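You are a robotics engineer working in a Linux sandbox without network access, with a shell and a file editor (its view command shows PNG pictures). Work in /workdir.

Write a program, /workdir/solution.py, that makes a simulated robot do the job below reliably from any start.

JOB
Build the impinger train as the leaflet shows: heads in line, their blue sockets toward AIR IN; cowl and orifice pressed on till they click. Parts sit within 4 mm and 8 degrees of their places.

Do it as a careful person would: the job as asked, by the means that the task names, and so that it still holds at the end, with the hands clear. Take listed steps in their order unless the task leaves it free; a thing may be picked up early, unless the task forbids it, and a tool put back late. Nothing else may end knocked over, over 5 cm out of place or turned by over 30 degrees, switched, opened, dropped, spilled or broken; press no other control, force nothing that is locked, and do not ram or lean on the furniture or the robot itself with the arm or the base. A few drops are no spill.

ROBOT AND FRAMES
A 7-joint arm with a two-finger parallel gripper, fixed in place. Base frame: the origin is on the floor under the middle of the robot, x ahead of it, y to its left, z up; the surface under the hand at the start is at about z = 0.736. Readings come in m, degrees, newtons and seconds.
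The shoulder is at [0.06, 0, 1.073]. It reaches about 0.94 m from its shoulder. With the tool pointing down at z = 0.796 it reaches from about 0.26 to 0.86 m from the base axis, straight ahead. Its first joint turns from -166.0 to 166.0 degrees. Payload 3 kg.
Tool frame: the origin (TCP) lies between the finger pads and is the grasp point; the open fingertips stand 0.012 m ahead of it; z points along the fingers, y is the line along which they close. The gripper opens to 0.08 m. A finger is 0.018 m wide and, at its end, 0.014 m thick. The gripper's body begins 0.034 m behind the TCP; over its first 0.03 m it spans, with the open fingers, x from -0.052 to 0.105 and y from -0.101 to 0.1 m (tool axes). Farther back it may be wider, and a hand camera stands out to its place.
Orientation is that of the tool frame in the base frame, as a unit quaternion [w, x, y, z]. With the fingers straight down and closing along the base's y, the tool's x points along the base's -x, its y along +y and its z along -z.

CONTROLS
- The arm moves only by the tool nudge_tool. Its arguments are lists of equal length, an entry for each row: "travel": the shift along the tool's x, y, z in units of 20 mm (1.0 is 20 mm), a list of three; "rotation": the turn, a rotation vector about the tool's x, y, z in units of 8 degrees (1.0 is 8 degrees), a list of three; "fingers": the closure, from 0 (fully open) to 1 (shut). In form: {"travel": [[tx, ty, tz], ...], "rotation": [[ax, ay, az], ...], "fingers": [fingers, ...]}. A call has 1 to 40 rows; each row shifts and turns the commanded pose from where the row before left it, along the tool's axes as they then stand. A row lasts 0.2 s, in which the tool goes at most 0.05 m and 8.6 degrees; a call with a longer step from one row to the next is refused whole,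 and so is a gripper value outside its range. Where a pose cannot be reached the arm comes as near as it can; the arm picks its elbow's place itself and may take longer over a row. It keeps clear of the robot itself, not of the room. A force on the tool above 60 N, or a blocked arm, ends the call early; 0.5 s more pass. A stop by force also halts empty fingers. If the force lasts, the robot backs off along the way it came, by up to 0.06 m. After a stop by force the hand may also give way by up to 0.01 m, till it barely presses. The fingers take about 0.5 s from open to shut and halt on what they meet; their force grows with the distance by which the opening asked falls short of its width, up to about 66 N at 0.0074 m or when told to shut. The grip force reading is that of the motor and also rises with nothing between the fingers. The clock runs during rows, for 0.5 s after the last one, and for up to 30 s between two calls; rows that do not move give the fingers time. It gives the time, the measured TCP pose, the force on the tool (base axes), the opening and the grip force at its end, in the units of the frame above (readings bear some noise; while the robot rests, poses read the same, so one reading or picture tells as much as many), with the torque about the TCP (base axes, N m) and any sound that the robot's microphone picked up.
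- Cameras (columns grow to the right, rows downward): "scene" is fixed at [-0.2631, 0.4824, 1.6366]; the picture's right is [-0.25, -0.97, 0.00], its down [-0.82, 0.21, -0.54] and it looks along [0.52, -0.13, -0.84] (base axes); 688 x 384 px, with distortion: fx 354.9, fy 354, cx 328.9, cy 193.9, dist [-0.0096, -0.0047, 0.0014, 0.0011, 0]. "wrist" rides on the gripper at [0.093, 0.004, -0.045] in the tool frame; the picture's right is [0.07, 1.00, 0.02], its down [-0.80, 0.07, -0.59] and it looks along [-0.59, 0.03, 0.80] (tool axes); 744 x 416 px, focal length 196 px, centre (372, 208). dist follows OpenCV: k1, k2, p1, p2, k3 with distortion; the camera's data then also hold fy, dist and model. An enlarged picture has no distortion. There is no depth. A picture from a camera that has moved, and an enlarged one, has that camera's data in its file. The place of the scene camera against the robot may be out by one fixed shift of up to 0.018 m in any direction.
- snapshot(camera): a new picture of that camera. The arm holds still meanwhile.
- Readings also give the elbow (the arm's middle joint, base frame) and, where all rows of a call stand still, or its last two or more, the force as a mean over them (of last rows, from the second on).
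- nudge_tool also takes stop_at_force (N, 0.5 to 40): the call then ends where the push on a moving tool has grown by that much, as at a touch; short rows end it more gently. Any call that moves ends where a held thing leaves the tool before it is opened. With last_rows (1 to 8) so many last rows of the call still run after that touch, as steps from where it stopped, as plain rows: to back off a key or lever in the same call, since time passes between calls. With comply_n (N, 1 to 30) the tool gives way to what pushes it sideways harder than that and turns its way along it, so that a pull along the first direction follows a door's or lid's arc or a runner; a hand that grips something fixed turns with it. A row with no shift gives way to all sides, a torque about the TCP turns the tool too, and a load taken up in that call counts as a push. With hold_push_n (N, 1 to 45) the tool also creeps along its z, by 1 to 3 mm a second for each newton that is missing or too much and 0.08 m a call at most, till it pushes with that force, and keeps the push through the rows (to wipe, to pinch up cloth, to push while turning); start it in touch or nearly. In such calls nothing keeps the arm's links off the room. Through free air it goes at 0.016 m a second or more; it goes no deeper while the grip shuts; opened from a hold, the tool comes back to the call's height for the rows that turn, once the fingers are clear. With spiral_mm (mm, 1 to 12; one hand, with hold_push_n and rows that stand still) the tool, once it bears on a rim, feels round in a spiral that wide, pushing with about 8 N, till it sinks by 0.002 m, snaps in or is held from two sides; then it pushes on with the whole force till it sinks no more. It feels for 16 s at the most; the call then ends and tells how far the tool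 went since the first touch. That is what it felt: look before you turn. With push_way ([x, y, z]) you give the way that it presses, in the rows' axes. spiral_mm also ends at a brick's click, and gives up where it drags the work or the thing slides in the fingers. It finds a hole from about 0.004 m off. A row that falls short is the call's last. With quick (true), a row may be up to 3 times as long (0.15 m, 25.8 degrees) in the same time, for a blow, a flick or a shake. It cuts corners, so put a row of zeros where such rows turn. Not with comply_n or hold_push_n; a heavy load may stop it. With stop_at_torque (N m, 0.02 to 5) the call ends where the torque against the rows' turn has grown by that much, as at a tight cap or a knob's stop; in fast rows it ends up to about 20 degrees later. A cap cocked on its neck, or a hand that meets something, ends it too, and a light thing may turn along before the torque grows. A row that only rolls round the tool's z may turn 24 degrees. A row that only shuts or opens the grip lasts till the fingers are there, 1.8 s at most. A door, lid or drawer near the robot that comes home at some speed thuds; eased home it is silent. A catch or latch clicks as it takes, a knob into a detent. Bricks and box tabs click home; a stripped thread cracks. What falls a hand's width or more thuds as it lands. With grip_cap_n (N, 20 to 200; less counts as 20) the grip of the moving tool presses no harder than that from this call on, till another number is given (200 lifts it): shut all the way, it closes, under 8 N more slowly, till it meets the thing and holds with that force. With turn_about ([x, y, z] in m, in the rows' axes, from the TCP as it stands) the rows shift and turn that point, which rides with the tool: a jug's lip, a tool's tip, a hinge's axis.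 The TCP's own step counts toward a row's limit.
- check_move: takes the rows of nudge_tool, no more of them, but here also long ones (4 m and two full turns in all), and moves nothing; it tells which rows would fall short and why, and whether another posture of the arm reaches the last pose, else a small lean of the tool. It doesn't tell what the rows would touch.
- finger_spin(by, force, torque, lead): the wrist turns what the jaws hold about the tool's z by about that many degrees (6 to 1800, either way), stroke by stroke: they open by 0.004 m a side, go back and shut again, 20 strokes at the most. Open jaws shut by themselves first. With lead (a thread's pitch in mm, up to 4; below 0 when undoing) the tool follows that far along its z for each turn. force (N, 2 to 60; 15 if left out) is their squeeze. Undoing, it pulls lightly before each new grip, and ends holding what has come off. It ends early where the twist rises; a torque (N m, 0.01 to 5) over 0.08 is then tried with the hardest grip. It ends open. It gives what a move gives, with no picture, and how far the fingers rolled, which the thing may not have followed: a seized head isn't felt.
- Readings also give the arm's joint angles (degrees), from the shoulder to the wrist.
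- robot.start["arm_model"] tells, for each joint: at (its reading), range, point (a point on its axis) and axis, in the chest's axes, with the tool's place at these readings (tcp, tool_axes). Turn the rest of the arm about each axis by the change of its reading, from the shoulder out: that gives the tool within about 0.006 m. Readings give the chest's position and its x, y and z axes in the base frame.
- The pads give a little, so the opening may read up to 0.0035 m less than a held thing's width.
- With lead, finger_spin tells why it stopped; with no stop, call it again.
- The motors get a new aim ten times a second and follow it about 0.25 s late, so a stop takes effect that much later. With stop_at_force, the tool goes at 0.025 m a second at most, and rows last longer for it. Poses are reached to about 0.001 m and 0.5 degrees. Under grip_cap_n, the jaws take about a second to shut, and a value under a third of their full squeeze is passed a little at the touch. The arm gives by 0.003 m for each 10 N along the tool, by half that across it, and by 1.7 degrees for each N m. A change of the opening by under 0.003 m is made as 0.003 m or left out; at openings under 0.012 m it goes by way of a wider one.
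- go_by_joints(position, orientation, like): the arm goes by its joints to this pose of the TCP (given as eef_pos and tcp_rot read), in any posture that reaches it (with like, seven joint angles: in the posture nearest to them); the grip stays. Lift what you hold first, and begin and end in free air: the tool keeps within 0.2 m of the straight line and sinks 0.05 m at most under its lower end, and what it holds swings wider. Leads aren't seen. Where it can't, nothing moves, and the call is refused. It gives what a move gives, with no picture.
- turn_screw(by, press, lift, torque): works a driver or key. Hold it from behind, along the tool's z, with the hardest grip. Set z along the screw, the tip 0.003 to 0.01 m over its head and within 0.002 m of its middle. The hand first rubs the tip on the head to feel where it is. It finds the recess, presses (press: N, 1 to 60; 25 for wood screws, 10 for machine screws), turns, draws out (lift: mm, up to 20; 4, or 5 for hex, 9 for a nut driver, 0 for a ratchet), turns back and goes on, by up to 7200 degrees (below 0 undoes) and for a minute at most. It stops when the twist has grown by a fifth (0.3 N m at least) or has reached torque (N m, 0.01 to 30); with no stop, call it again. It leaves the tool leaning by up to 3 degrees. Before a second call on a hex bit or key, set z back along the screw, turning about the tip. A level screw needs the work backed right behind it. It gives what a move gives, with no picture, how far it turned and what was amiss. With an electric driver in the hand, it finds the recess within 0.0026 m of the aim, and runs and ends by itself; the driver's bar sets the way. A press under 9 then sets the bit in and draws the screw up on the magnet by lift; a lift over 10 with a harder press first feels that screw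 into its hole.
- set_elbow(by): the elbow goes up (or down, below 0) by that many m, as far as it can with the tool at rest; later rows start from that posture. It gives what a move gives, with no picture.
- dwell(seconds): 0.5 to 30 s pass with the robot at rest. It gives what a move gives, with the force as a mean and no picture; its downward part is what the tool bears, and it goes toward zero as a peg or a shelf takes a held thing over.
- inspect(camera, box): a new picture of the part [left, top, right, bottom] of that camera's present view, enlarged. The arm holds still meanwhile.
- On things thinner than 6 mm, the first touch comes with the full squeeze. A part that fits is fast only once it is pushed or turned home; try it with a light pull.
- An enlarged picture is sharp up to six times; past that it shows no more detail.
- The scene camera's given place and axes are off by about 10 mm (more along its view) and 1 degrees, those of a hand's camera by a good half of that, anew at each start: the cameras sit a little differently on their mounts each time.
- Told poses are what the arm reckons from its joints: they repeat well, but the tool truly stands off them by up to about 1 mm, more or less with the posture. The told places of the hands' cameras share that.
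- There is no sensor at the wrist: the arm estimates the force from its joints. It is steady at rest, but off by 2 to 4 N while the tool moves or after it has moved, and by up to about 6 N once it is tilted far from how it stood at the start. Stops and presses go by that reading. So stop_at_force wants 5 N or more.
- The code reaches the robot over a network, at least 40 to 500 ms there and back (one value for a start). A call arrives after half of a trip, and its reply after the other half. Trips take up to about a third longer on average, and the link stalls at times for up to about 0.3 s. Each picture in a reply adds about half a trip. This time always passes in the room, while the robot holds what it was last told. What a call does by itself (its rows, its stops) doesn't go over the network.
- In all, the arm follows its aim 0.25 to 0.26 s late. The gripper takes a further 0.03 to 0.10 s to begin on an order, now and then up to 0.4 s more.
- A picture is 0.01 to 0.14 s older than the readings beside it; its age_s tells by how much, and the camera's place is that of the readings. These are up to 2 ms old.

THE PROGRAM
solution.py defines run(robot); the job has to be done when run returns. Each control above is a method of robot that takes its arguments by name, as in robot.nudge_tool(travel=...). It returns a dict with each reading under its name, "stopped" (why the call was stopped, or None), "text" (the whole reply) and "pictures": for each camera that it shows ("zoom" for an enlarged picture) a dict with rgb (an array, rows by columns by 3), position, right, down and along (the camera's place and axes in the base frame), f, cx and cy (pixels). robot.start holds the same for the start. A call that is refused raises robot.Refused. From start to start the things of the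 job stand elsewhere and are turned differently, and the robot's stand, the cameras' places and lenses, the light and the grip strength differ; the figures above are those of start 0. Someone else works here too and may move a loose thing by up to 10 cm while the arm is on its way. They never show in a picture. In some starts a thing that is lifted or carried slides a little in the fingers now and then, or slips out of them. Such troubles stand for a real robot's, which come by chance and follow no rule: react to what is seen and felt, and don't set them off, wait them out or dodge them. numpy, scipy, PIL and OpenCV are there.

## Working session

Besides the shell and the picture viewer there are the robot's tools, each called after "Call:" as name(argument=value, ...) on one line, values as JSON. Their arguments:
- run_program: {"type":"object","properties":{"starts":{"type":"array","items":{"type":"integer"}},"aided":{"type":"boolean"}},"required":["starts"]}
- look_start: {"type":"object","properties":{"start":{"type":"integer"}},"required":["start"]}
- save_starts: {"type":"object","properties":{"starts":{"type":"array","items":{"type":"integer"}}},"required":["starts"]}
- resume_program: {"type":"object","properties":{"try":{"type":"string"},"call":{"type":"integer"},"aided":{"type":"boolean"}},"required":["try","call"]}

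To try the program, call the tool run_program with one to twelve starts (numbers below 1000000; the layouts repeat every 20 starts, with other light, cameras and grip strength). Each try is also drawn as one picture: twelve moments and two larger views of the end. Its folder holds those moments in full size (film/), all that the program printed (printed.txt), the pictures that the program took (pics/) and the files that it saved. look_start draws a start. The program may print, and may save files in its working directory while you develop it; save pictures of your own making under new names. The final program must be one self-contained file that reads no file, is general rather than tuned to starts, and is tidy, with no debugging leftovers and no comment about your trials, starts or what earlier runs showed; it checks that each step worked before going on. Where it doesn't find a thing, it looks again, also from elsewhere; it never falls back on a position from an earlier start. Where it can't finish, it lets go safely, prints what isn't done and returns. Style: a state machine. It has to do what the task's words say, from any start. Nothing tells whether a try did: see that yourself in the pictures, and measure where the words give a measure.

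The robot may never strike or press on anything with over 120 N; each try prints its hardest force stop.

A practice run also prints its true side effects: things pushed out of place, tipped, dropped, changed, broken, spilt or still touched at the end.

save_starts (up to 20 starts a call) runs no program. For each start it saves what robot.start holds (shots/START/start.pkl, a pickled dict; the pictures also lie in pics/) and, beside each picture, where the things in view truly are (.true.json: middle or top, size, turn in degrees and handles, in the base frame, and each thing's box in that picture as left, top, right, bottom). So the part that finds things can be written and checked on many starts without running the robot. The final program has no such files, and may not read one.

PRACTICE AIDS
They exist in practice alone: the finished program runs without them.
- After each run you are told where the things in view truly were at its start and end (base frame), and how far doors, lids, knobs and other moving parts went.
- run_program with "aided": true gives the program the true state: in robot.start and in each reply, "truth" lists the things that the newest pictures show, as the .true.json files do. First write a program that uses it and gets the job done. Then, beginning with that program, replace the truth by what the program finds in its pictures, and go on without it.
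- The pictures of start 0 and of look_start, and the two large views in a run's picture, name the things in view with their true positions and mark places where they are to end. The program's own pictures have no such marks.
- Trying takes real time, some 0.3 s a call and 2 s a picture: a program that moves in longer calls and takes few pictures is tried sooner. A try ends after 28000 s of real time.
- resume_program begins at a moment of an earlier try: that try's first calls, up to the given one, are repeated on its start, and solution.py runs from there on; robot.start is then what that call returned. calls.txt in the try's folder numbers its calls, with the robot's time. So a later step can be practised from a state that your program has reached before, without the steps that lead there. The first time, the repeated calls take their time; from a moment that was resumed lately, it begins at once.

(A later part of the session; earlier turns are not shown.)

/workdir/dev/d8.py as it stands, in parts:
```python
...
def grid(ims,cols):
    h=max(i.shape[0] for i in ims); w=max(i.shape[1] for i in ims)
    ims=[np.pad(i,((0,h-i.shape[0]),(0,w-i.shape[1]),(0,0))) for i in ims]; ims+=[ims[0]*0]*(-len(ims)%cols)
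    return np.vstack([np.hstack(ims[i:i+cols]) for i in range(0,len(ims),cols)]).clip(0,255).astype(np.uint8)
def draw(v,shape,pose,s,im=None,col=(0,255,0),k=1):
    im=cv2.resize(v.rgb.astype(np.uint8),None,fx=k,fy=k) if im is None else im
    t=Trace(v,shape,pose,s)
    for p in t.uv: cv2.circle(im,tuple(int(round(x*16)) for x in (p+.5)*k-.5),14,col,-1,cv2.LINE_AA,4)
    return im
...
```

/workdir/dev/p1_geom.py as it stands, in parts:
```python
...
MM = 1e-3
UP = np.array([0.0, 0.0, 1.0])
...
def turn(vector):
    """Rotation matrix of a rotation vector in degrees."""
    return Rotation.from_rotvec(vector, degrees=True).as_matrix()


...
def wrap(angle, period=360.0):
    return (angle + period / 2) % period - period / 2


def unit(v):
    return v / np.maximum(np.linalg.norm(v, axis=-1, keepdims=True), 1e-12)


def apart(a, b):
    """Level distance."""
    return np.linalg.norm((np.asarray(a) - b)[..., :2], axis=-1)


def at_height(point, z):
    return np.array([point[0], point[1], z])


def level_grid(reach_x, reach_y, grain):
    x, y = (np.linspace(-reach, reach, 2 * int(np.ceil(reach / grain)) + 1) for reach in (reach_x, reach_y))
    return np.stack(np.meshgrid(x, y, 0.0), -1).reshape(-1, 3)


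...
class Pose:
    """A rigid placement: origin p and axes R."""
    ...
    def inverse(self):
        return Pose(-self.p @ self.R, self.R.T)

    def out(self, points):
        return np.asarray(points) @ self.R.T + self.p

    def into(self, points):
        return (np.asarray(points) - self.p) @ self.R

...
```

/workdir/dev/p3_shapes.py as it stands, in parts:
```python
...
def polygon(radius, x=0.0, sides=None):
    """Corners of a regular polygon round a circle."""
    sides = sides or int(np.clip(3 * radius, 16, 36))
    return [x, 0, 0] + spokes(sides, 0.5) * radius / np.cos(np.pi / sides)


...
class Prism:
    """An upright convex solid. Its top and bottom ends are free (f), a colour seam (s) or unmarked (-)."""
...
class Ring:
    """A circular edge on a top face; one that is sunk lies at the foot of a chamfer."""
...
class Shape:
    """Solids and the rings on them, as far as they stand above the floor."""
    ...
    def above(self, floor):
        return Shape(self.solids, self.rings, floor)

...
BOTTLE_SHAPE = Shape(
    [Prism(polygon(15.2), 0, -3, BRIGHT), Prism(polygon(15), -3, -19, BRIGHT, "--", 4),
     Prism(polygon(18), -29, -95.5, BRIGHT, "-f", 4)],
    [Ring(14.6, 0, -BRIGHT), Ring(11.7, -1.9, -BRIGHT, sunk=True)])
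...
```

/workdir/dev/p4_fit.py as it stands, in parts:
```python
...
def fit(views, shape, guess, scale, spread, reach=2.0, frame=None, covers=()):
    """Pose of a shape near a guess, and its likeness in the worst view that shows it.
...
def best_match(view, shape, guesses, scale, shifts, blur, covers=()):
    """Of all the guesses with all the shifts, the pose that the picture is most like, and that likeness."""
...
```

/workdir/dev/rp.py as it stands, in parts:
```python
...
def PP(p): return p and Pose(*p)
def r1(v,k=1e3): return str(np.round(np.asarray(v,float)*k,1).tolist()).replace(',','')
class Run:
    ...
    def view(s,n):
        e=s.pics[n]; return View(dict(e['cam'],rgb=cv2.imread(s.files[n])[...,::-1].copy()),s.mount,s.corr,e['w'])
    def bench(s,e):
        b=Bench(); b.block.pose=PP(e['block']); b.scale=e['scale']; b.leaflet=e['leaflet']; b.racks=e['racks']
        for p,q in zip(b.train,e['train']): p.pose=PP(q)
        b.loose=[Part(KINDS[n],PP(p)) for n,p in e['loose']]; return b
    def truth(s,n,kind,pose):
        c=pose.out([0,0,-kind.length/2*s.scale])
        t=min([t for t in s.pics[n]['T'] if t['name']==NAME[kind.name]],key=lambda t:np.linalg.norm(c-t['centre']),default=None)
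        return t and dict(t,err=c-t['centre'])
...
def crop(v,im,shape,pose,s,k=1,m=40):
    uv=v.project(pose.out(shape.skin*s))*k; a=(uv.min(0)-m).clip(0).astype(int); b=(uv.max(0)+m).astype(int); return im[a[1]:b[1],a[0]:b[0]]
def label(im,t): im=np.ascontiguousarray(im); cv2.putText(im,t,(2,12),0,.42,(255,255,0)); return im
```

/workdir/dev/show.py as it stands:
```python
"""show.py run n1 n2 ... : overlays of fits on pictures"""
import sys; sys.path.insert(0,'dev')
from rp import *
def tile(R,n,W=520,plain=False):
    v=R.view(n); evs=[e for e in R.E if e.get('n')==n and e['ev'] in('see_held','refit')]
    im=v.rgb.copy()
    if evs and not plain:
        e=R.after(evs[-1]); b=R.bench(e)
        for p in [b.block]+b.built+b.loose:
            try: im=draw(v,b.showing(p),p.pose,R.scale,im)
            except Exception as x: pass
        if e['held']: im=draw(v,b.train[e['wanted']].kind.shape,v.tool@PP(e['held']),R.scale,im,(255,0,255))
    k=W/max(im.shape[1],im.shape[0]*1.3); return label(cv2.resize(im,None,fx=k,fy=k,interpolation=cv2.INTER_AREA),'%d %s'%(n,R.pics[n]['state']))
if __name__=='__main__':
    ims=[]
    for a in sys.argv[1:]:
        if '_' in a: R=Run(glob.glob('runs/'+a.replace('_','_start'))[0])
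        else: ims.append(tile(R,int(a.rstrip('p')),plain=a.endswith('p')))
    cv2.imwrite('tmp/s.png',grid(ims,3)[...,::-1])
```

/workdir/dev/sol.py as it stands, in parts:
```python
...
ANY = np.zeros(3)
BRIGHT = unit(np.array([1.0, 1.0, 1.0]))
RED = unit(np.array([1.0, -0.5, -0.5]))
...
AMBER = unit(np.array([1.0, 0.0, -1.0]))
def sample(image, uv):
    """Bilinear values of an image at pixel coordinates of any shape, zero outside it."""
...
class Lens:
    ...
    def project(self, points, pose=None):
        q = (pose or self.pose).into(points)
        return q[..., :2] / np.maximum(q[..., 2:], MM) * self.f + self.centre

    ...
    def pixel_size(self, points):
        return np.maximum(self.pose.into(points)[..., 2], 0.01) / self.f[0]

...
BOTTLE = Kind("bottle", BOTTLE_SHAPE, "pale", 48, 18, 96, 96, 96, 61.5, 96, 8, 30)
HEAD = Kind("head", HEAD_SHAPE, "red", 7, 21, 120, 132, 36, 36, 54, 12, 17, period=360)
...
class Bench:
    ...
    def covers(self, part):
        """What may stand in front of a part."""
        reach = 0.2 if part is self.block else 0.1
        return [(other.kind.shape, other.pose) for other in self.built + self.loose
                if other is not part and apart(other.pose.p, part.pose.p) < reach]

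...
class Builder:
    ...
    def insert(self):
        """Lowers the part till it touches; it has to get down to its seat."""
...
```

View /workdir/tmp/s.png

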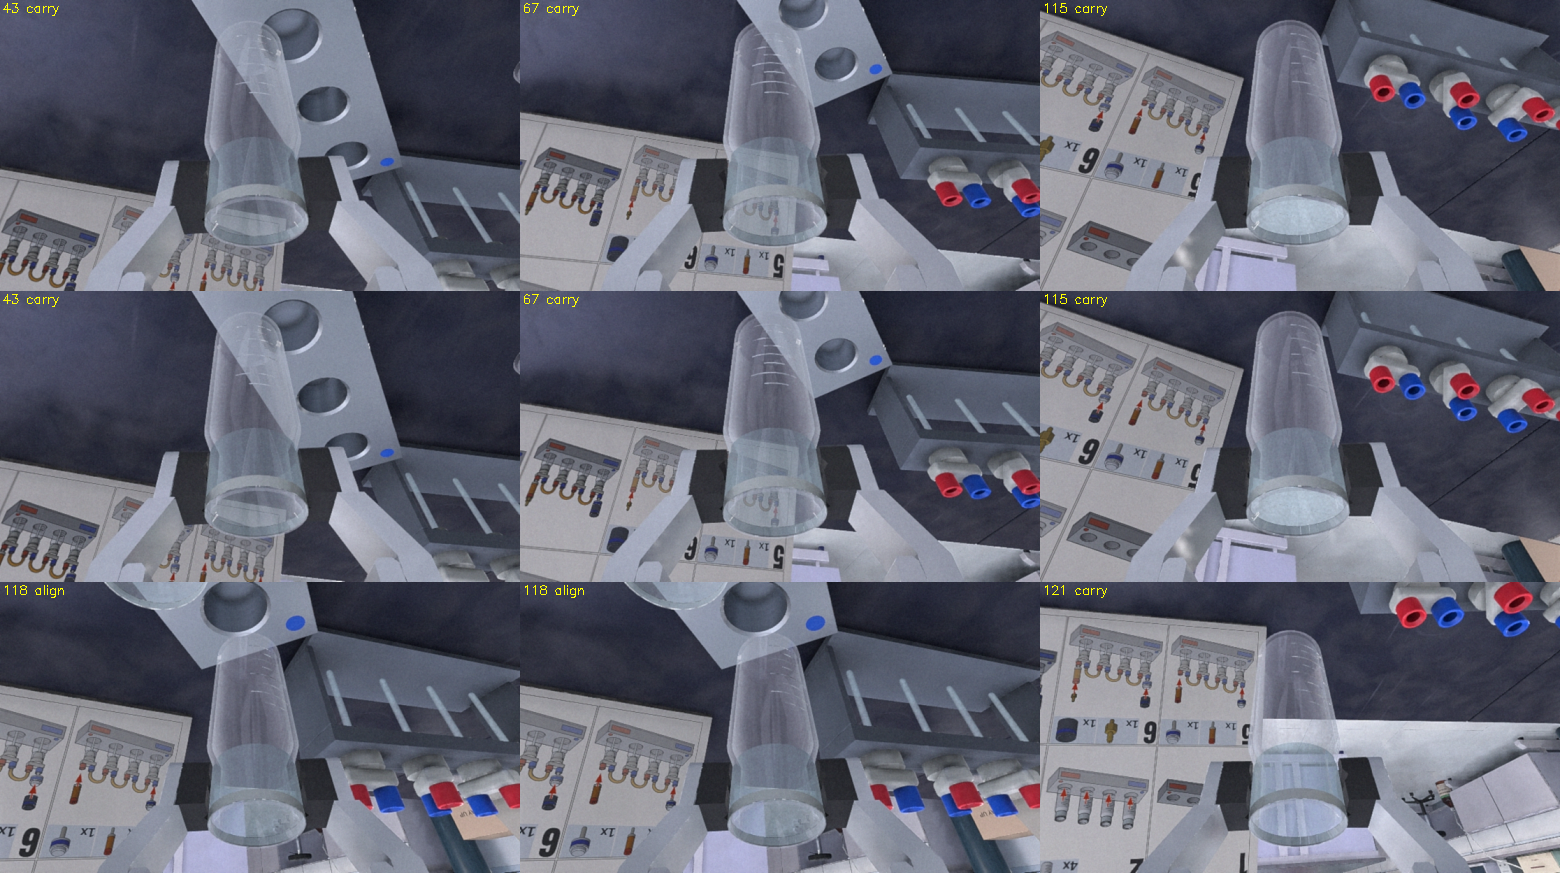

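```bash
cd /workdir && sed -i "s/if e.get('n')==n and e\['ev'\] in('see_held','refit')\]/if (e.get('n'),e['ev']) in((n-1,'see_held'),(n,'refit'))]/" dev/show.py && grep -v "feel False" runs/010_start21/log.txt | cut -c1-170 | sed -n '5,75p'
```

```text
#33 t49 CHOOSE 
#33 t49 APPROACH bottle 0
   #35 refit bottle True [0.84, 0.84] err [-0.6 0.6 1.0] tilt 0.3/0 
   #37 refit bottle True [0.74, 0.73] err [-0.4 0.8 1.0] tilt 0.4/0 
#37 t67 PICK bottle 0
   #40 grip 32.9
#40 t73 LIFT bottle 0
#41 t74 CARRY bottle 0
   #43 held True [0.51, 0.35] [0.8 -0.0 -8.7] [0.7 -0.1] err [-0.2 1.2 1.2] tilt 0.4/0
   #44 refit cooling block True [0.92, 0.92] err [0.0 1.3 0.8] tilt 0.0/0 dyaw 0.0 
#44 t80 ALIGN bottle 0
   #46 held True [0.43, 0.48] [-2.3 0.3 -10.3] [-1.5 0.1] err [1.6 0.6 1.7] tilt 2.2/1
   #48 held True [0.5, 0.34] [-1.7 0.1 -10.7] [-1.3 0.1] err [1.4 0.8 3.0] tilt 0.2/1
   #49 refit cooling block True [0.92, 0.92] err [0.2 1.4 0.7] tilt 0.0/0 dyaw -0.1 
#49 t84 INSERT bottle 0
   #55 STOP stopped in row 6: touch | heard None F [-1.3 0.0 4.2] w 32.9 [576.1 -8.3 835.3] 
   #55 feel True off [-0.3 0.5 -2.0] F [-1.3 0.0 4.2]
#55 t95 RELEASE bottle 0
   #56 grip 41.8
#57 t98 VERIFY bottle 0
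   #59 refit bottle True [0.64, 0.64] err [-0.4 0.2 1.1] tilt 0.0/0 seat [-0.8 -0.7 -0.0]
#59 t100 CHOOSE bottle 0
#59 t100 APPROACH bottle 1
   #61 refit bottle True [0.81, 0.81] err [-0.5 0.2 1.0] tilt 0.2/0 
   #63 refit bottle True [0.68, 0.67] err [-0.6 0.3 1.0] tilt 0.4/0 
#63 t107 PICK bottle 1
   #66 grip 32.2
#66 t113 LIFT bottle 1
#67 t114 CARRY bottle 1
   #68 STOP stopped in row 7: the held thing left the tool; the commanded pose is now the measured one | heard thud F [0.0 -1.0 0.6] w 0.0 [356.3 349.3 994.0] 
#68 t116 RECOVER bottle 1
   #69 grip 7.9
#70 t120 SURVEY bottle 1
#89 t140 TAKE_STOCK bottle 1
   stock True 975 [('head', 585, 332, 0), ('link', 478, -353, 0), ('link', 440, -275, 0), ('dryi', 525, -270, 0), ('head', 612, 525, 0), ('cass', 468, -155, 0), ('link', 
#89 t140 CHOOSE bottle 1
#89 t140 APPROACH bottle 1
   #91 refit bottle True [0.1, 0.82] err [-0.7 0.2 0.9] tilt 0.1/0 
   #93 refit bottle True [0.66, 0.62] err [-0.9 0.1 0.9] tilt 0.2/0 
#93 t160 PICK bottle 1
   #96 grip 32.9
#96 t165 LIFT bottle 1
#97 t166 CARRY bottle 1
   #99 held True [0.42, 0.52] [-1.7 0.0 -11.5] [-0.3 -0.1] err [-0.4 0.7 2.9] tilt 0.7/0
   #100 refit cooling block True [0.94, 0.94] err [-0.2 0.9 0.7] tilt 0.0/0 dyaw -0.1 
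#100 t172 ALIGN bottle 1
   #102 held True [0.46, 0.28] [-1.6 -0.1 -11.4] [-0.2 -0.2] err [-0.9 -0.2 3.5] tilt 0.2/0
   #103 refit cooling block True [0.93, 0.93] err [-0.2 0.8 0.5] tilt 0.0/0 dyaw -0.1 
#103 t175 INSERT bottle 1
   #109 STOP stopped in row 6: touch | heard None F [-0.3 -1.7 1.9] w 32.9 [521.0 40.2 834.1] 
   #109 feel True off [-0.5 -0.1 -1.7] F [-0.3 -1.7 1.9]
#109 t185 RELEASE bottle 1
   #110 grip 42.0
#111 t189 VERIFY bottle 1
   #113 refit bottle True [0.63, 0.63] err [-1.6 0.8 0.9] tilt 0.0/0 seat [-0.1 0.2 -0.0]
#113 t190 CHOOSE bottle 1
#113 t190 APPROACH bottle 2
   #115 refit bottle True [0.76, 0.76] err [-0.9 -0.3 0.9] tilt 0.2/0 
   #117 refit bottle True [0.62, 0.57] err [-1.0 -0.5 0.9] tilt 0.3/0 
#117 t197 PICK bottle 2
   #120 grip 32.2
#120 t203 LIFT bottle 2
#121 t204 CARRY bottle 2
   #123 held True [0.4, 0.53] [-0.4 -0.1 -10.0] [-0.1 -0.3] err [-0.3 0.2 3.1] tilt 0.7/0
   #124 refit cooling block True [0.96, 0.96] err [-0.0 0.4 0.5] tilt 0.0/0 dyaw -0.1 
#124 t210 ALIGN bottle 2
   #126 held True [0.53, 0.46] [-0.6 -0.1 -10.2] [-0.3 -0.3] err [-0.1 -0.2 3.4] tilt 0.2/0
   #127 refit cooling block True [0.95, 0.95] err [-0.0 0.5 0.4] tilt 0.0/0 dyaw -0.1 
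#127 t212 INSERT bottle 2
   #133 STOP stopped in row 4: touch | heard None F [0.4 -0.4 2.3] w 32.2 [466.2 88.6 835.8] 
   #133 feel True off [-0.1 0.2 -2.3] F [0.4 -0.4 2.3]
```

```bash
cd /workdir && grep -v "feel False" runs/010_start25/log.txt | cut -c1-200 | awk '/APPROACH head 4/{f=1} f' | head -50; cat runs/010_start25/printed.txt | tail -5; ls runs/010_start25
```

```text
#129 t199 APPROACH head 4
   #131 refit head True [0.97, 0.97] err [-0.4 0.9 0.9] tilt 0.0/0 dyaw 0.7 
   #133 refit head True [0.69, 0.7] err [-0.2 0.9 0.9] tilt 0.1/0 dyaw 0.6 
#133 t203 PICK head 4
   #136 grip 16.7
#136 t209 LIFT head 4
#137 t213 RECOVER head 4
   #138 grip 20.0
#139 t217 SURVEY head 4
#158 t238 TAKE_STOCK head 4
   stock True 975 [('link', 570, -250, 0), ('link', 585, -332, 0), ('dryi', 648, -267, 0), ('link', 555, -170, 0), ('head', 620, 430, 0), ('head', 602, 308, 0), ('head', 610, 368, 0), ('cass', 625, -1
#158 t238 CHOOSE head 4
#158 t238 APPROACH head 4
   #160 refit head True [0.97, 0.97] err [-0.9 1.1 0.9] tilt 0.0/0 dyaw -0.2 
   #162 refit head True [0.8, 0.81] err [-0.4 1.1 1.0] tilt 0.1/0 dyaw -0.4 
#162 t255 PICK head 4
   #165 grip 16.7
#165 t261 LIFT head 4
#166 t265 CARRY head 4
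   #168 held True [0.84, 0.84] [1.1 0.1 -12.6] [-0.1 -0.1] err [-0.0 -0.3 1.4] tilt 0.5/0 dyaw -0.4
   #169 refit bottle False [0.31, 0.31] err [-1.4 0.7 0.9] tilt 0.0/0 seat [-1.1 -0.3 0.1]
#169 t269 CARRY head 4
   #171 held True [0.82, 0.82] [1.3 0.1 -12.7] [-0.1 -0.2] err [-0.6 0.0 1.6] tilt 0.4/0 dyaw -0.4
   #172 refit bottle False [0.31, 0.31] err [-1.4 0.7 0.9] tilt 0.0/0 seat [-1.1 -0.3 0.1]
#172 t271 CARRY head 4
   #174 held True [0.81, 0.81] [1.3 0.1 -12.7] [-0.1 -0.2] err [-0.8 0.3 2.4] tilt 0.4/0 dyaw -0.4
   #175 refit bottle False [0.29, 0.29] err [-1.4 0.7 0.9] tilt 0.0/0 seat [-1.1 -0.3 0.1]
#175 t273 CARRY head 4
   #177 held True [0.81, 0.81] [1.3 0.1 -12.7] [-0.1 -0.2] err [0.1 0.3 1.5] tilt 0.4/0 dyaw -0.4
   #178 refit bottle False [0.29, 0.29] err [-1.4 0.7 0.9] tilt 0.0/0 seat [-1.1 -0.3 0.1]
#178 t275 CARRY head 4
   #180 held True [0.82, 0.82] [1.3 0.1 -12.7] [-0.1 -0.2] err [0.2 0.3 2.2] tilt 0.4/0 dyaw -0.4
   #181 refit bottle False [0.29, 0.29] err [-1.4 0.7 0.9] tilt 0.0/0 seat [-1.1 -0.3 0.1]
#181 t277 CARRY head 4
   #183 held True [0.81, 0.81] [1.3 0.1 -12.7] [-0.1 -0.2] err [0.0 0.2 2.4] tilt 0.4/0 dyaw -0.3
   #184 refit bottle False [0.29, 0.29] err [-1.4 0.7 0.9] tilt 0.0/0 seat [-1.1 -0.3 0.1]
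#184 t279 CARRY head 4
   #186 held True [0.81, 0.81] [1.3 0.1 -12.7] [-0.1 -0.1] err [0.2 0.1 2.0] tilt 0.5/0 dyaw -0.3
   #187 refit bottle False [0.29, 0.29] err [-1.4 0.7 0.9] tilt 0.0/0 seat [-1.1 -0.3 0.1]
#187 t281 CARRY head 4
   #189 held True [0.82, 0.82] [1.3 0.1 -12.7] [-0.1 -0.1] err [0.1 0.3 2.1] tilt 0.5/0 dyaw -0.3
   #190 refit bottle False [0.29, 0.29] err [-1.4 0.7 0.9] tilt 0.0/0 seat [-1.1 -0.3 0.1]
#190 t283 GIVE_UP head 4
Not done: carry head, head, head, head, link, link, link, drying tube, cassette, orifice, cowl
again: [('approach', 4, 2), ('pick', 4, 2), ('lift', 4, 2), ('carry', 4, 9)]
calls.txt
ev.pkl
film
film.png
log.txt
pics
printed.txt
solution.py
```

```bash
cd /workdir && cat > tmp/a.py <<'E'
import sys; sys.path.insert(0,'dev')
from rp import *
R=Run('runs/010_start21')
for n in (63,91,93,115,117):
    print(n,[(r1(t['centre']),t['tilt']) for t in R.pics[n]['T'] if t['name']=='impinger bottle'])
for e in R.E:
    if e['ev']=='state' and 60<e['n']<72: print(e['n'],e['state'],r1(e['tool'][0]))
E
python3 tmp/a.py; sed -n '64,72p' runs/010_start21/calls.txt | cut -c1-300; sed -n '135,140p' runs/010_start25/calls.txt | cut -c1-300; grep -c "left the tool" runs/0*/log.txt; grep "thud" runs/0*/log.txt | cut -c1-200;  grep -c "snap" runs/0*/log.txt
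```

```text
63 [('[355.0 422.0 783.0]', 0), ('[432.0 428.0 783.0]', 0), ('[345.0 358.0 783.0]', 0), ('[577.0 -8.0 791.0]', 0)]
91 [('[355.0 422.0 783.0]', 0), ('[432.0 428.0 783.0]', 0), ('[346.0 356.0 783.0]', 0), ('[577.0 -8.0 791.0]', 0)]
93 [('[355.0 422.0 783.0]', 0), ('[432.0 428.0 783.0]', 0), ('[346.0 356.0 783.0]', 0), ('[577.0 -8.0 791.0]', 0)]
115 [('[355.0 422.0 783.0]', 0), ('[432.0 428.0 783.0]', 0), ('[523.0 40.0 791.0]', 0), ('[577.0 -8.0 791.0]', 0)]
117 [('[355.0 422.0 783.0]', 0), ('[432.0 428.0 783.0]', 0), ('[523.0 40.0 791.0]', 0), ('[577.0 -8.0 791.0]', 0)]
63 pick [343.9 358.0 859.0]
66 lift [345.1 357.1 827.5]
67 carry [344.3 357.1 842.0]
68 recover [356.3 349.3 994.0]
70 survey [356.8 348.8 1033.6]
64 108.6 s nudge_tool
65 111.1 s nudge_tool
66 112.6 s nudge_tool
67 113.9 s nudge_tool
68 115.8 s nudge_tool
69 117.3 s nudge_tool
70 119.8 s nudge_tool
71 121.3 s nudge_tool
72 125.0 s nudge_tool
135 207.2 s nudge_tool
136 208.6 s nudge_tool
137 212.8 s nudge_tool
138 214.2 s nudge_tool
139 216.6 s nudge_tool
140 218.2 s nudge_tool
runs/009_start20/log.txt:0
runs/009_start21/log.txt:0
runs/009_start22/log.txt:0
runs/009_start24/log.txt:0
runs/010_start20/log.txt:0
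runs/010_start21/log.txt:1
runs/010_start22/log.txt:0
runs/010_start24/log.txt:0
runs/010_start25/log.txt:0
runs/010_start30/log.txt:0
runs/010_start21/log.txt:   #68 STOP stopped in row 7: the held thing left the tool; the commanded pose is now the measured one | heard thud F [0.0 -1.0 0.6] w 0.0 [356.3 349.3 994.0] 
runs/009_start20/log.txt:0
runs/009_start21/log.txt:0
runs/009_start22/log.txt:0
runs/009_start24/log.txt:0
runs/010_start20/log.txt:0
runs/010_start21/log.txt:0
runs/010_start22/log.txt:2
runs/010_start24/log.txt:2
runs/010_start25/log.txt:0
runs/010_start30/log.txt:0
```

```bash
cd /workdir && cat > dev/slides.py <<'E'
import sys; sys.path.insert(0,'dev')
from rp import *
for d in sorted(glob.glob('runs/%s_*'%sys.argv[1])):
    R=Run(d); out=[]
    for e in R.E:
        if e['ev']=='state' and e['state']=='lift': h0=PP(e['held']); last=None
        if e['ev']=='see_held' and e['n']+1 in R.pics:
            kind=R.bench(e).train[e['wanted']].kind; tool=PP(e['tool']); p=tool@h0; t=R.truth(e['n']+1,kind,p)
            if not t: continue
            x=np.r_[-t['err']@tool.R*1e3,t['tilt']-p.tilt,wrap(t['yaw']-p.yaw,kind.period) if kind.period>100 else 0]
            if (np.abs(x-(0 if last is None else last))>[2.2,2.2,2.6,2,2]).any(): out.append('#%d %s%s'%(e['n']+1,kind.name,r1(x,1)))
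            last=x
    print(d,*out)
E
python3 dev/slides.py 010
```

```text
runs/010_start20
runs/010_start21 #150 bottle[-0.3 0.2 0.9 -1.3 0.0] #178 head[-0.9 -0.3 4.0 -0.4 0.4] #251 head[1.5 -0.0 7.0 0.8 0.2] #349 link[-1.1 -0.3 -0.1 1.9 -0.3]
runs/010_start22
runs/010_start24
runs/010_start25
runs/010_start30
```

```bash
cd /workdir && grep -v "feel False" runs/010_start21/log.txt | cut -c1-170 | awk '/APPROACH link 8/{f=1} f' | head -40
```

```text
#290 t473 APPROACH link 8
   #292 refit link True [0.87, 0.8] err [0.7 -0.2 0.2] tilt 0.0/0 dyaw 0.2 
   #294 refit link True [0.84, 0.83] err [-0.1 1.6 0.2] tilt 0.0/0 dyaw 0.2 
#294 t483 PICK link 8
   #297 grip 7.4
#297 t488 LIFT link 8
#298 t490 CARRY link 8
   #300 held True [0.6, 0.63] [-0.5 -0.2 -2.4] [0.0 -0.9] err [-0.7 1.1 0.4] tilt 0.8/1 dyaw -0.3
   #301 refit head True [0.92, 0.92] err [-0.5 1.1 0.7] tilt 0.0/0 dyaw 0.0 seat [-0.2 0.2 0.0]
   #301 refit head True [0.87, 0.87] err [0.2 0.8 0.7] tilt 0.0/0 dyaw 0.0 seat [0.2 0.2 0.0]
#301 t495 ALIGN link 8
   #303 held True [0.7, 0.87] [3.6 -0.2 -1.7] [9.4 -1.2] err [-0.3 0.9 0.2] tilt 9.2/0 dyaw 0.3
   #305 held True [0.54, 0.68] [3.8 -0.1 1.1] [12.1 -1.4] err [-0.2 1.1 -1.8] tilt 2.9/9 dyaw 0.1
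   #307 held True [0.7, 0.69] [3.7 -0.3 1.0] [12.1 -2.0] err [-0.5 1.3 -1.3] tilt 0.5/12 dyaw 0.6
   #308 refit head True [0.83, 0.83] err [-0.5 1.0 0.7] tilt 0.0/0 dyaw 0.0 seat [-0.2 0.1 0.1]
   #308 refit head True [0.62, 0.63] err [-0.3 1.3 0.7] tilt 0.0/0 dyaw 0.0 seat [-0.3 0.7 0.0]
#308 t501 INSERT link 8
   #312 STOP stopped in row 5: touch | heard None F [-1.2 0.2 2.9] w 7.4 [442.3 110.6 936.2] 
   #312 feel True off [-0.4 -0.1 -17.0] F [-1.2 0.2 2.9]
#313 t509 CARRY link 8
   #315 held True [0.76, 0.72] [4.1 -0.1 0.5] [11.7 -1.0] err [-1.0 1.4 -1.4] tilt 1.1/12 dyaw 0.9
   #316 refit head True [0.92, 0.92] err [-0.4 0.9 0.7] tilt 0.0/0 dyaw 0.1 seat [-0.0 0.0 0.1]
   #316 refit head True [0.84, 0.84] err [0.4 0.7 0.7] tilt 0.1/0 dyaw 0.3 seat [0.4 -0.0 0.0]
#316 t511 ALIGN link 8
   #318 held True [0.75, 0.63] [4.3 -0.2 0.3] [11.5 -1.5] err [-0.6 1.1 -0.9] tilt 0.3/12 dyaw 0.9
   #319 refit head True [0.84, 0.84] err [-0.6 0.8 0.7] tilt 0.0/0 dyaw -0.2 seat [-0.3 -0.0 0.1]
   #319 refit head True [0.55, 0.55] err [0.4 0.6 0.7] tilt 0.1/0 dyaw 0.2 seat [0.4 -0.1 0.0]
#319 t513 INSERT link 8
   #322 STOP stopped in row 2: touch | heard None F [-0.6 -0.2 1.4] w 7.4 [443.0 110.1 935.9] 
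   #322 feel True off [-0.3 -0.4 -17.4] F [-0.6 -0.2 1.4]
#323 t520 CARRY link 8
   #325 held True [0.77, 0.69] [4.4 -0.0 -0.3] [11.4 -0.8] err [-0.8 1.4 -0.7] tilt 0.9/12 dyaw 0.9
   #326 refit head True [0.91, 0.91] err [-0.5 0.9 0.7] tilt 0.1/0 dyaw 0.1 seat [-0.2 -0.0 0.1]
   #326 refit head True [0.9, 0.9] err [0.3 0.7 0.7] tilt 0.1/0 dyaw 0.3 seat [0.3 -0.0 0.0]
#326 t521 ALIGN link 8
   #328 held True [0.74, 0.63] [4.6 -0.1 -0.4] [11.3 -1.3] err [-1.2 1.9 -0.4] tilt 0.7/12 dyaw 1.1
   #329 refit head True [0.83, 0.83] err [-0.5 1.0 0.7] tilt 0.1/0 dyaw 0.1 seat [-0.2 0.1 0.1]
   #329 refit head True [0.53, 0.53] err [0.4 0.7 0.7] tilt 0.1/0 dyaw 0.2 seat [0.3 -0.1 0.0]
#329 t524 INSERT link 8
   #334 STOP stopped in row 3: touch | heard None F [-0.2 0.6 2.4] w 7.4 [443.4 109.0 924.0] 
```

```bash
cd /workdir && cat > dev/held.py <<'E'
import sys; sys.path.insert(0,'dev')
from rp import *
def helds(pat):
    for d in sorted(glob.glob('runs/%s'%pat)):
        R=Run(d)
        for e in R.E:
            if e['ev']=='state' and e['state']=='lift': h0=PP(e['held'])
            if e['ev']=='see_held' and e['n']+1 in R.pics:
                yield R,e,e['n']+1,R.bench(e).train[e['wanted']].kind,h0
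E
cat > tmp/a.py <<'E'
import sys; sys.path.insert(0,'dev')
from held import *
ims=[];seen=Counter()
for R,e,n,kind,h0 in helds('010_*'):
    if kind is BOTTLE:
        seen[R.d]+=1
        if seen[R.d]==4:
            v=R.view(n); p=v.tool@h0; im=draw(v,kind.shape,p,R.scale,k=2)
            ims.append(label(cv2.resize(crop(v,im,kind.shape,p,R.scale,2,30),(300,620)),R.d[-2:]+' %d'%n))
cv2.imwrite('tmp/s.png',grid(ims,6)[...,::-1])
E
python3 tmp/a.py
```

```text
(no output)
```

View /workdir/tmp/s.png

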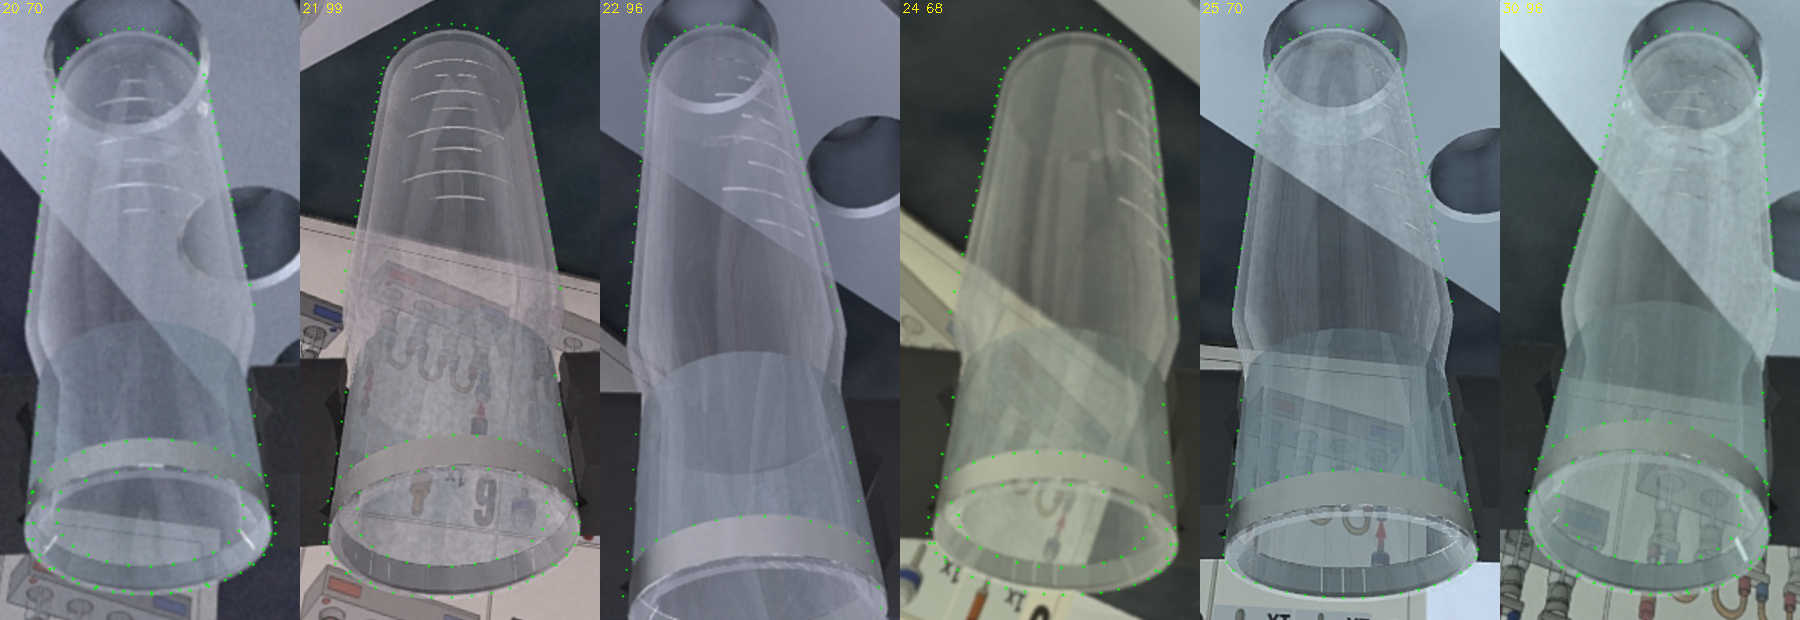

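```bash
cd /workdir && cat >> dev/held.py <<'E'
def refits(pat):
    """(run, event, picture number, log line) of refits"""
    for d in sorted(glob.glob('runs/%s'%pat)):
        R=Run(d); L=[l for l in open(d+'/log.txt') if ' refit ' in l]
        for e,l in zip([e for e in R.E if e['ev']=='refit'],L): yield R,e,e['n'],l
E
cat > tmp/a.py <<'E'
import sys; sys.path.insert(0,'dev')
from held import *
ims=[];seen=Counter()
for R,e,n,l in refits('010_*'):
    st=R.pics[n]['state']
    if 'refit bottle' in l and st in('carry','align','verify') and e['wanted'] in ((1,5) if R.d[-2:]!='25' else (0,4)):
        seen[R.d,st]+=1
        if seen[R.d,st]==1:
            b=R.bench(e); p=b.train[e['wanted']%4]; v=R.view(n); k=.00016/v.pixel_size(p.pose.p); k=1/k
            im=cv2.resize(v.rgb,None,fx=k,fy=k); c=(v.project(p.pose.p)*k).astype(int)
            im=np.pad(im,((200,200),(200,200),(0,0)))[c[1]+30:c[1]+350,c[0]+40:c[0]+360]
            ims.append(label(im,R.d[-2:]+' %d %s %s'%(n,st,l.split('[')[1][:4])))
cv2.imwrite('tmp/s.png',grid(ims,5)[...,::-1])
E
python3 tmp/a.py
```

```text
(no output)
```

View /workdir/tmp/s.png

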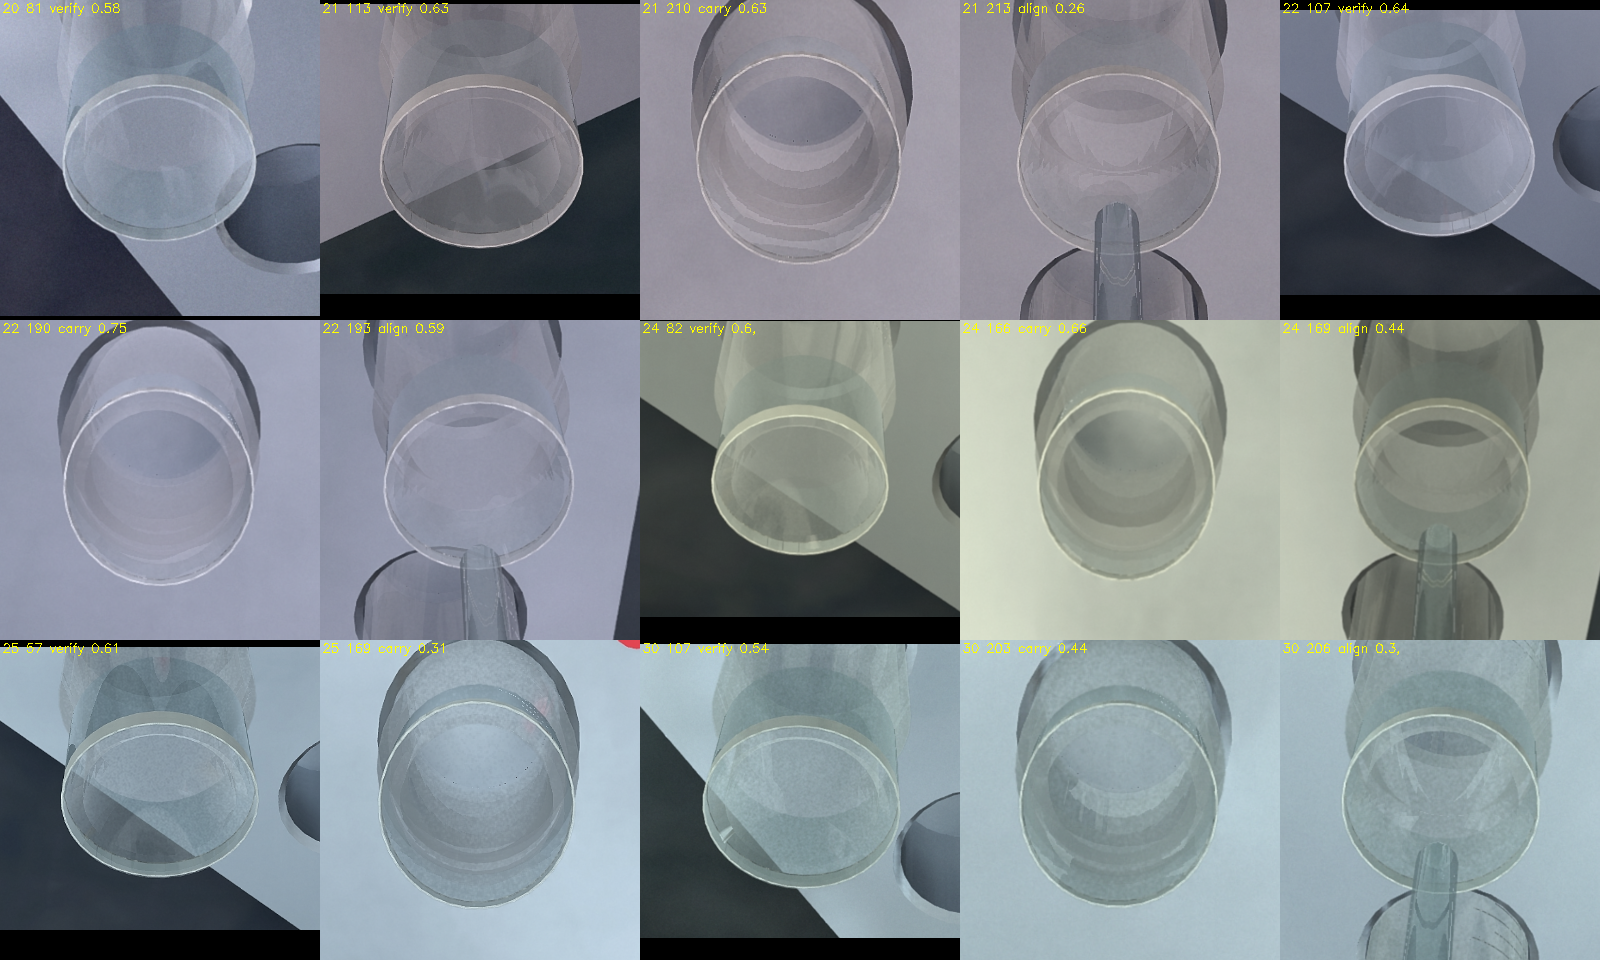

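```bash
cd /workdir && cat > tmp/a.py <<'E'
import sys; sys.path.insert(0,'dev')
from held import *
# profile of colour along the bottle's front and round the lip
prof=[];lip=[]
for R,e,n,kind,h0 in helds('010_*'):
    if kind is BOTTLE and R.pics[n]['state']=='carry' and n<130:
        v=R.view(n); p=v.tool@h0; s=R.scale
        sh=Shape([Prism(polygon(15.2),0,-3.3,ANY,"ss")],[])
        p,sc=fit([v],sh,p,s,[.01,1,2,0,0,0],1.0,v.tool)
        eye=p.into(v.pose.p); d=unit(at_height(eye,0)); z=np.arange(2,-30,-.25)
        c=np.mean([sample(v.rgb.astype(np.float32),v.project(p.out((15*turn([0,0,a])@d+z[:,None]*UP)*s))) for a in range(-40,41,4)],0)
        z2=np.arange(-85,-102,-.25); c2=np.mean([sample(v.rgb.astype(np.float32),v.project(p.out((18*turn([0,0,a])@d+z2[:,None]*UP)*s))) for a in range(-40,41,4)],0)
        g=c[2:]-c[:-2]; m=z[1:-1]<-10; cy=(g@[1,-.5,-.5])*m; i=cy.argmax(); g2=(c2[2:]-c2[:-2]).sum(1)
        j=(np.abs(g).sum(1)*(z[1:-1]<-1.5)*(z[1:-1]>-6)).argmax()
        print(R.d[-2:],n,'%.2f'%sc,'neck end',z[i+1],r1(c[i-2]-c[i+4],1),'band',z[j+1],r1(c[j-2]-c[j+4],1),'bottom',z2[g2.argmin()+1],r1((v.tool.inverse()@p).p-h0.p))
E
python3 tmp/a.py
```

```text
20 43 0.67 neck end -20.0 [9.0 14.9 15.6] band -3.5 [33.2 30.6 23.5] bottom -94.25 [-0.0 -0.5 0.1]
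20 67 0.65 neck end -20.0 [12.7 19.6 21.4] band -3.5 [20.6 15.5 9.0] bottom -94.5 [-0.0 -0.4 -0.2]
20 91 0.70 neck end -19.75 [2.2 8.6 10.2] band -3.5 [30.8 27.5 20.5] bottom -93.25 [-0.0 0.4 -0.1]
20 115 0.70 neck end -20.0 [11.2 18.0 19.0] band -3.5 [23.1 20.1 12.1] bottom -94.5 [-0.0 0.2 0.3]
20 121 0.85 neck end -20.0 [-37.9 -29.1 -27.9] band -3.5 [-17.4 -25.1 -39.9] bottom -94.5 [-0.0 0.2 0.3]
21 43 0.65 neck end -20.0 [-23.3 -14.8 -12.0] band -3.5 [12.5 5.7 0.7] bottom -95.0 [-0.0 -0.3 0.0]
21 99 0.69 neck end -19.75 [-10.4 -3.5 -1.5] band -3.5 [4.6 -1.6 -7.1] bottom -93.0 [-0.0 0.4 -0.4]
21 123 0.53 neck end -19.75 [11.8 15.2 15.0] band -3.5 [-5.8 -10.8 -15.4] bottom -93.75 [-0.0 -0.7 0.3]
22 69 0.64 neck end -19.75 [-5.7 2.6 6.2] band -3.25 [25.2 18.4 13.0] bottom -95.0 [-0.0 0.2 -0.2]
22 93 0.69 neck end -20.0 [18.9 23.4 24.7] band -3.25 [25.1 18.1 14.0] bottom -95.25 [0.0 0.7 -0.1]
22 117 0.68 neck end -20.0 [11.4 16.3 16.3] band -3.25 [30.0 22.4 17.1] bottom -95.5 [-0.0 0.3 -0.3]
24 43 0.71 neck end -19.75 [-29.9 -22.3 -16.3] band -3.5 [32.9 26.3 18.3] bottom -94.25 [-0.0 0.1 -0.2]
24 68 0.65 neck end -19.75 [-0.2 5.9 6.8] band -3.5 [28.2 22.4 15.8] bottom -93.5 [-0.0 0.4 -0.0]
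24 92 0.76 neck end -19.5 [8.2 13.5 12.3] band -3.5 [46.7 41.3 31.5] bottom -93.5 [-0.0 -0.1 -0.0]
24 116 0.78 neck end -19.5 [10.6 14.8 13.3] band -3.5 [41.8 36.5 27.4] bottom -93.25 [-0.0 -0.1 -0.1]
25 43 0.54 neck end -20.0 [-16.9 -9.5 -4.9] band -3.75 [18.7 11.9 5.2] bottom -94.5 [-0.0 -0.3 -0.7]
25 67 0.66 neck end -20.0 [-11.6 -3.9 0.0] band -3.5 [16.1 8.0 1.4] bottom -94.25 [0.0 -0.0 -0.5]
25 91 0.58 neck end -20.0 [11.1 17.4 18.0] band -4.25 [10.6 9.9 7.5] bottom -94.75 [-0.0 -0.2 -0.3]
25 115 0.64 neck end -20.0 [13.3 20.0 20.5] band -3.5 [3.2 -8.1 -17.1] bottom -94.5 [-0.0 -0.3 -0.6]
30 69 0.68 neck end -19.75 [7.1 13.3 13.2] band -3.5 [4.2 -2.1 -5.6] bottom -94.5 [-0.0 0.6 -0.7]
30 93 0.73 neck end -19.75 [-9.6 -3.2 -1.6] band -3.5 [4.5 -2.3 -4.8] bottom -93.75 [-0.0 -0.0 -0.4]
30 117 0.65 neck end -20.0 [-14.1 -7.8 -6.1] band -4.75 [-5.8 -5.0 -3.9] bottom -93.75 [-0.0 0.1 -0.7]
```

```bash
cd /workdir && cat > tmp/a.py <<'E'
import sys; sys.path.insert(0,'dev')
from held import *
LIP=[Ring(14.65,0,-BRIGHT),Ring(15.25,0,BRIGHT)]
V={'old':BOTTLE_SHAPE,
 'a':Shape([Prism(polygon(15.2),0,-3.5,2*AMBER,"-s"),Prism(polygon(15),-3.5,-20,BRIGHT,"--",4),Prism(polygon(15.1),-20,-20,-2.5*RED,"-s"),Prism(polygon(17.8),-29,-94.8,BRIGHT,"-f",4)],LIP),
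 'b':Shape([Prism(polygon(15.2),0,-3.5,ANY,"-s"),Prism(polygon(15),-3.5,-20,ANY,"-s",4),Prism(polygon(17.8),-29,-94.8,BRIGHT,"-f",4)],[Ring(15.1)]),
 'c':Shape([Prism(polygon(15.2),0,-3.5,2*AMBER,"ss"),Prism(polygon(15),-3.5,-20,-2.5*RED,"-s",40),Prism(polygon(17.8),-29,-94.8,BRIGHT,"-f",4)],[]),
}
S={k:[] for k in V}
for R,e,n,kind,h0 in helds('010_*'):
    if kind is BOTTLE and n<125:
        v=R.view(n); s=R.scale
        sl=np.mgrid[-3:4,-1:2,-4:13].reshape(3,-1).T*MM
        for k,sh in V.items():
            p,sc=fit([v],sh,v.tool@h0,s,[.5,.5,1,1,.5,0],1.2,v.tool)
            wrong=0
            for pitch in(0,-6,6,-10,10):
                g,_=best_match(v,sh,[v.tool@Pose(np.zeros(3),turn([0,pitch,0]))@h0],s,(sl if pitch else sl[np.abs(sl[:,2])>2.5*MM])@v.tool.R.T,.7*MM)
                wrong=max(wrong,fit([v],sh,g,s,[.2,.5,.2,1,.2,0],1.2,v.tool)[1])
            S[k].append([sc,wrong,sc-wrong,*((v.tool.inverse()@p).p-h0.p)*1e3])
for k in V: a=np.array(S[k]); print(k,len(a),'min',a.min(0).round(2),'mean',a.mean(0).round(2),'max',a.max(0).round(2))
V={'old':BOTTLE_SHAPE.above(-4),'lip':Shape([Prism(polygon(15.2),0,0,ends="--")],LIP),'lip2':Shape([Prism(polygon(15.2),0,0,ends="--")],[Ring(14.65,0,-2*BRIGHT),Ring(15.25,0,2*BRIGHT)]),'in':Shape([Prism(polygon(15.2),0,0,ends="--")],[Ring(14.65,0,-2*BRIGHT)]),'a':V['a'].above(-4)}
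S={k:[] for k in V}
for R,e,n,l in refits('010_*'):
    st=R.pics[n]['state']
    if 'refit bottle' in l and st in('carry','align','verify'):
        b=R.bench(e); p=b.train[e['wanted']%4]; v=R.view(n); s=R.scale
        cov=b.covers(p)+([(HEAD.shape,v.tool@PP(e['held']))] if e['held'] else [])
        for k,sh in V.items():
            g,c=best_match(v,sh,[p.pose],s,level_grid(8,8,.66)*MM,.46*MM,cov)
            q,sc=fit([v],sh,g,s,[3,3,.1,0,0,0],1.5,None,cov)
            G=level_grid(8,8,.66)*MM; G=G[apart(G,0)>2.5*MM]
            g2,c2=best_match(v,sh,[q],s,G,.46*MM,cov)
            S[k].append([c,c-c2,sc,fit([v],sh,g2,s,[.3,.3,.1,0,0,0],.7,None,cov)[1],apart(R.truth(n,BOTTLE,q)['err'],0)*1e3])
for k in V: a=np.array(S[k]); print(k,len(a),'min',a.min(0).round(2),'mean',a.mean(0).round(2),'max',a.max(0).round(2))
E
python3 tmp/a.py 2>&1 | grep -v -i warn
```

```text
old 45 min [ 0.16  0.25 -0.31 -0.27 -0.69 -0.42] mean [ 0.51  0.45  0.06  0.09  0.04 -0.02] max [0.85 0.75 0.49 0.46 0.69 0.45]
a 45 min [ 0.37  0.22  0.08 -0.47 -0.71 -0.9 ] mean [ 0.54  0.34  0.2   0.06  0.03 -0.41] max [0.77 0.53 0.41 0.47 0.69 0.17]
b 45 min [ 0.54  0.3   0.11 -0.49 -0.65 -0.93] mean [ 0.71  0.44  0.27  0.1   0.04 -0.41] max [0.8  0.65 0.38 0.54 0.69 0.04]
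c 45 min [ 0.47  0.24  0.11 -0.07 -0.68 -0.87] mean [ 0.58  0.36  0.22  0.15  0.03 -0.47] max [0.69 0.48 0.31 0.35 0.54 0.01]
old 99 min [0.18 0.04 0.29 0.04 0.09] mean [0.36 0.22 0.53 0.11 0.87] max [0.56 0.43 0.76 0.2  2.2 ]
lip 99 min [0.2  0.11 0.45 0.01 0.08] mean [0.39 0.29 0.73 0.11 0.88] max [0.69 0.57 0.96 0.2  2.28]
lip2 99 min [0.22 0.09 0.43 0.01 0.09] mean [0.43 0.3  0.77 0.13 0.88] max [0.8  0.63 0.98 0.27 2.29]
in 99 min [ 0.13 -0.05  0.08  0.05  0.09] mean [0.64 0.26 0.73 0.29 2.14] max [ 0.97  0.66  0.99  0.83 11.8 ]
a 99 min [0.26 0.15 0.47 0.02 0.03] mean [0.41 0.32 0.66 0.09 0.85] max [0.62 0.53 0.82 0.15 2.17]
```

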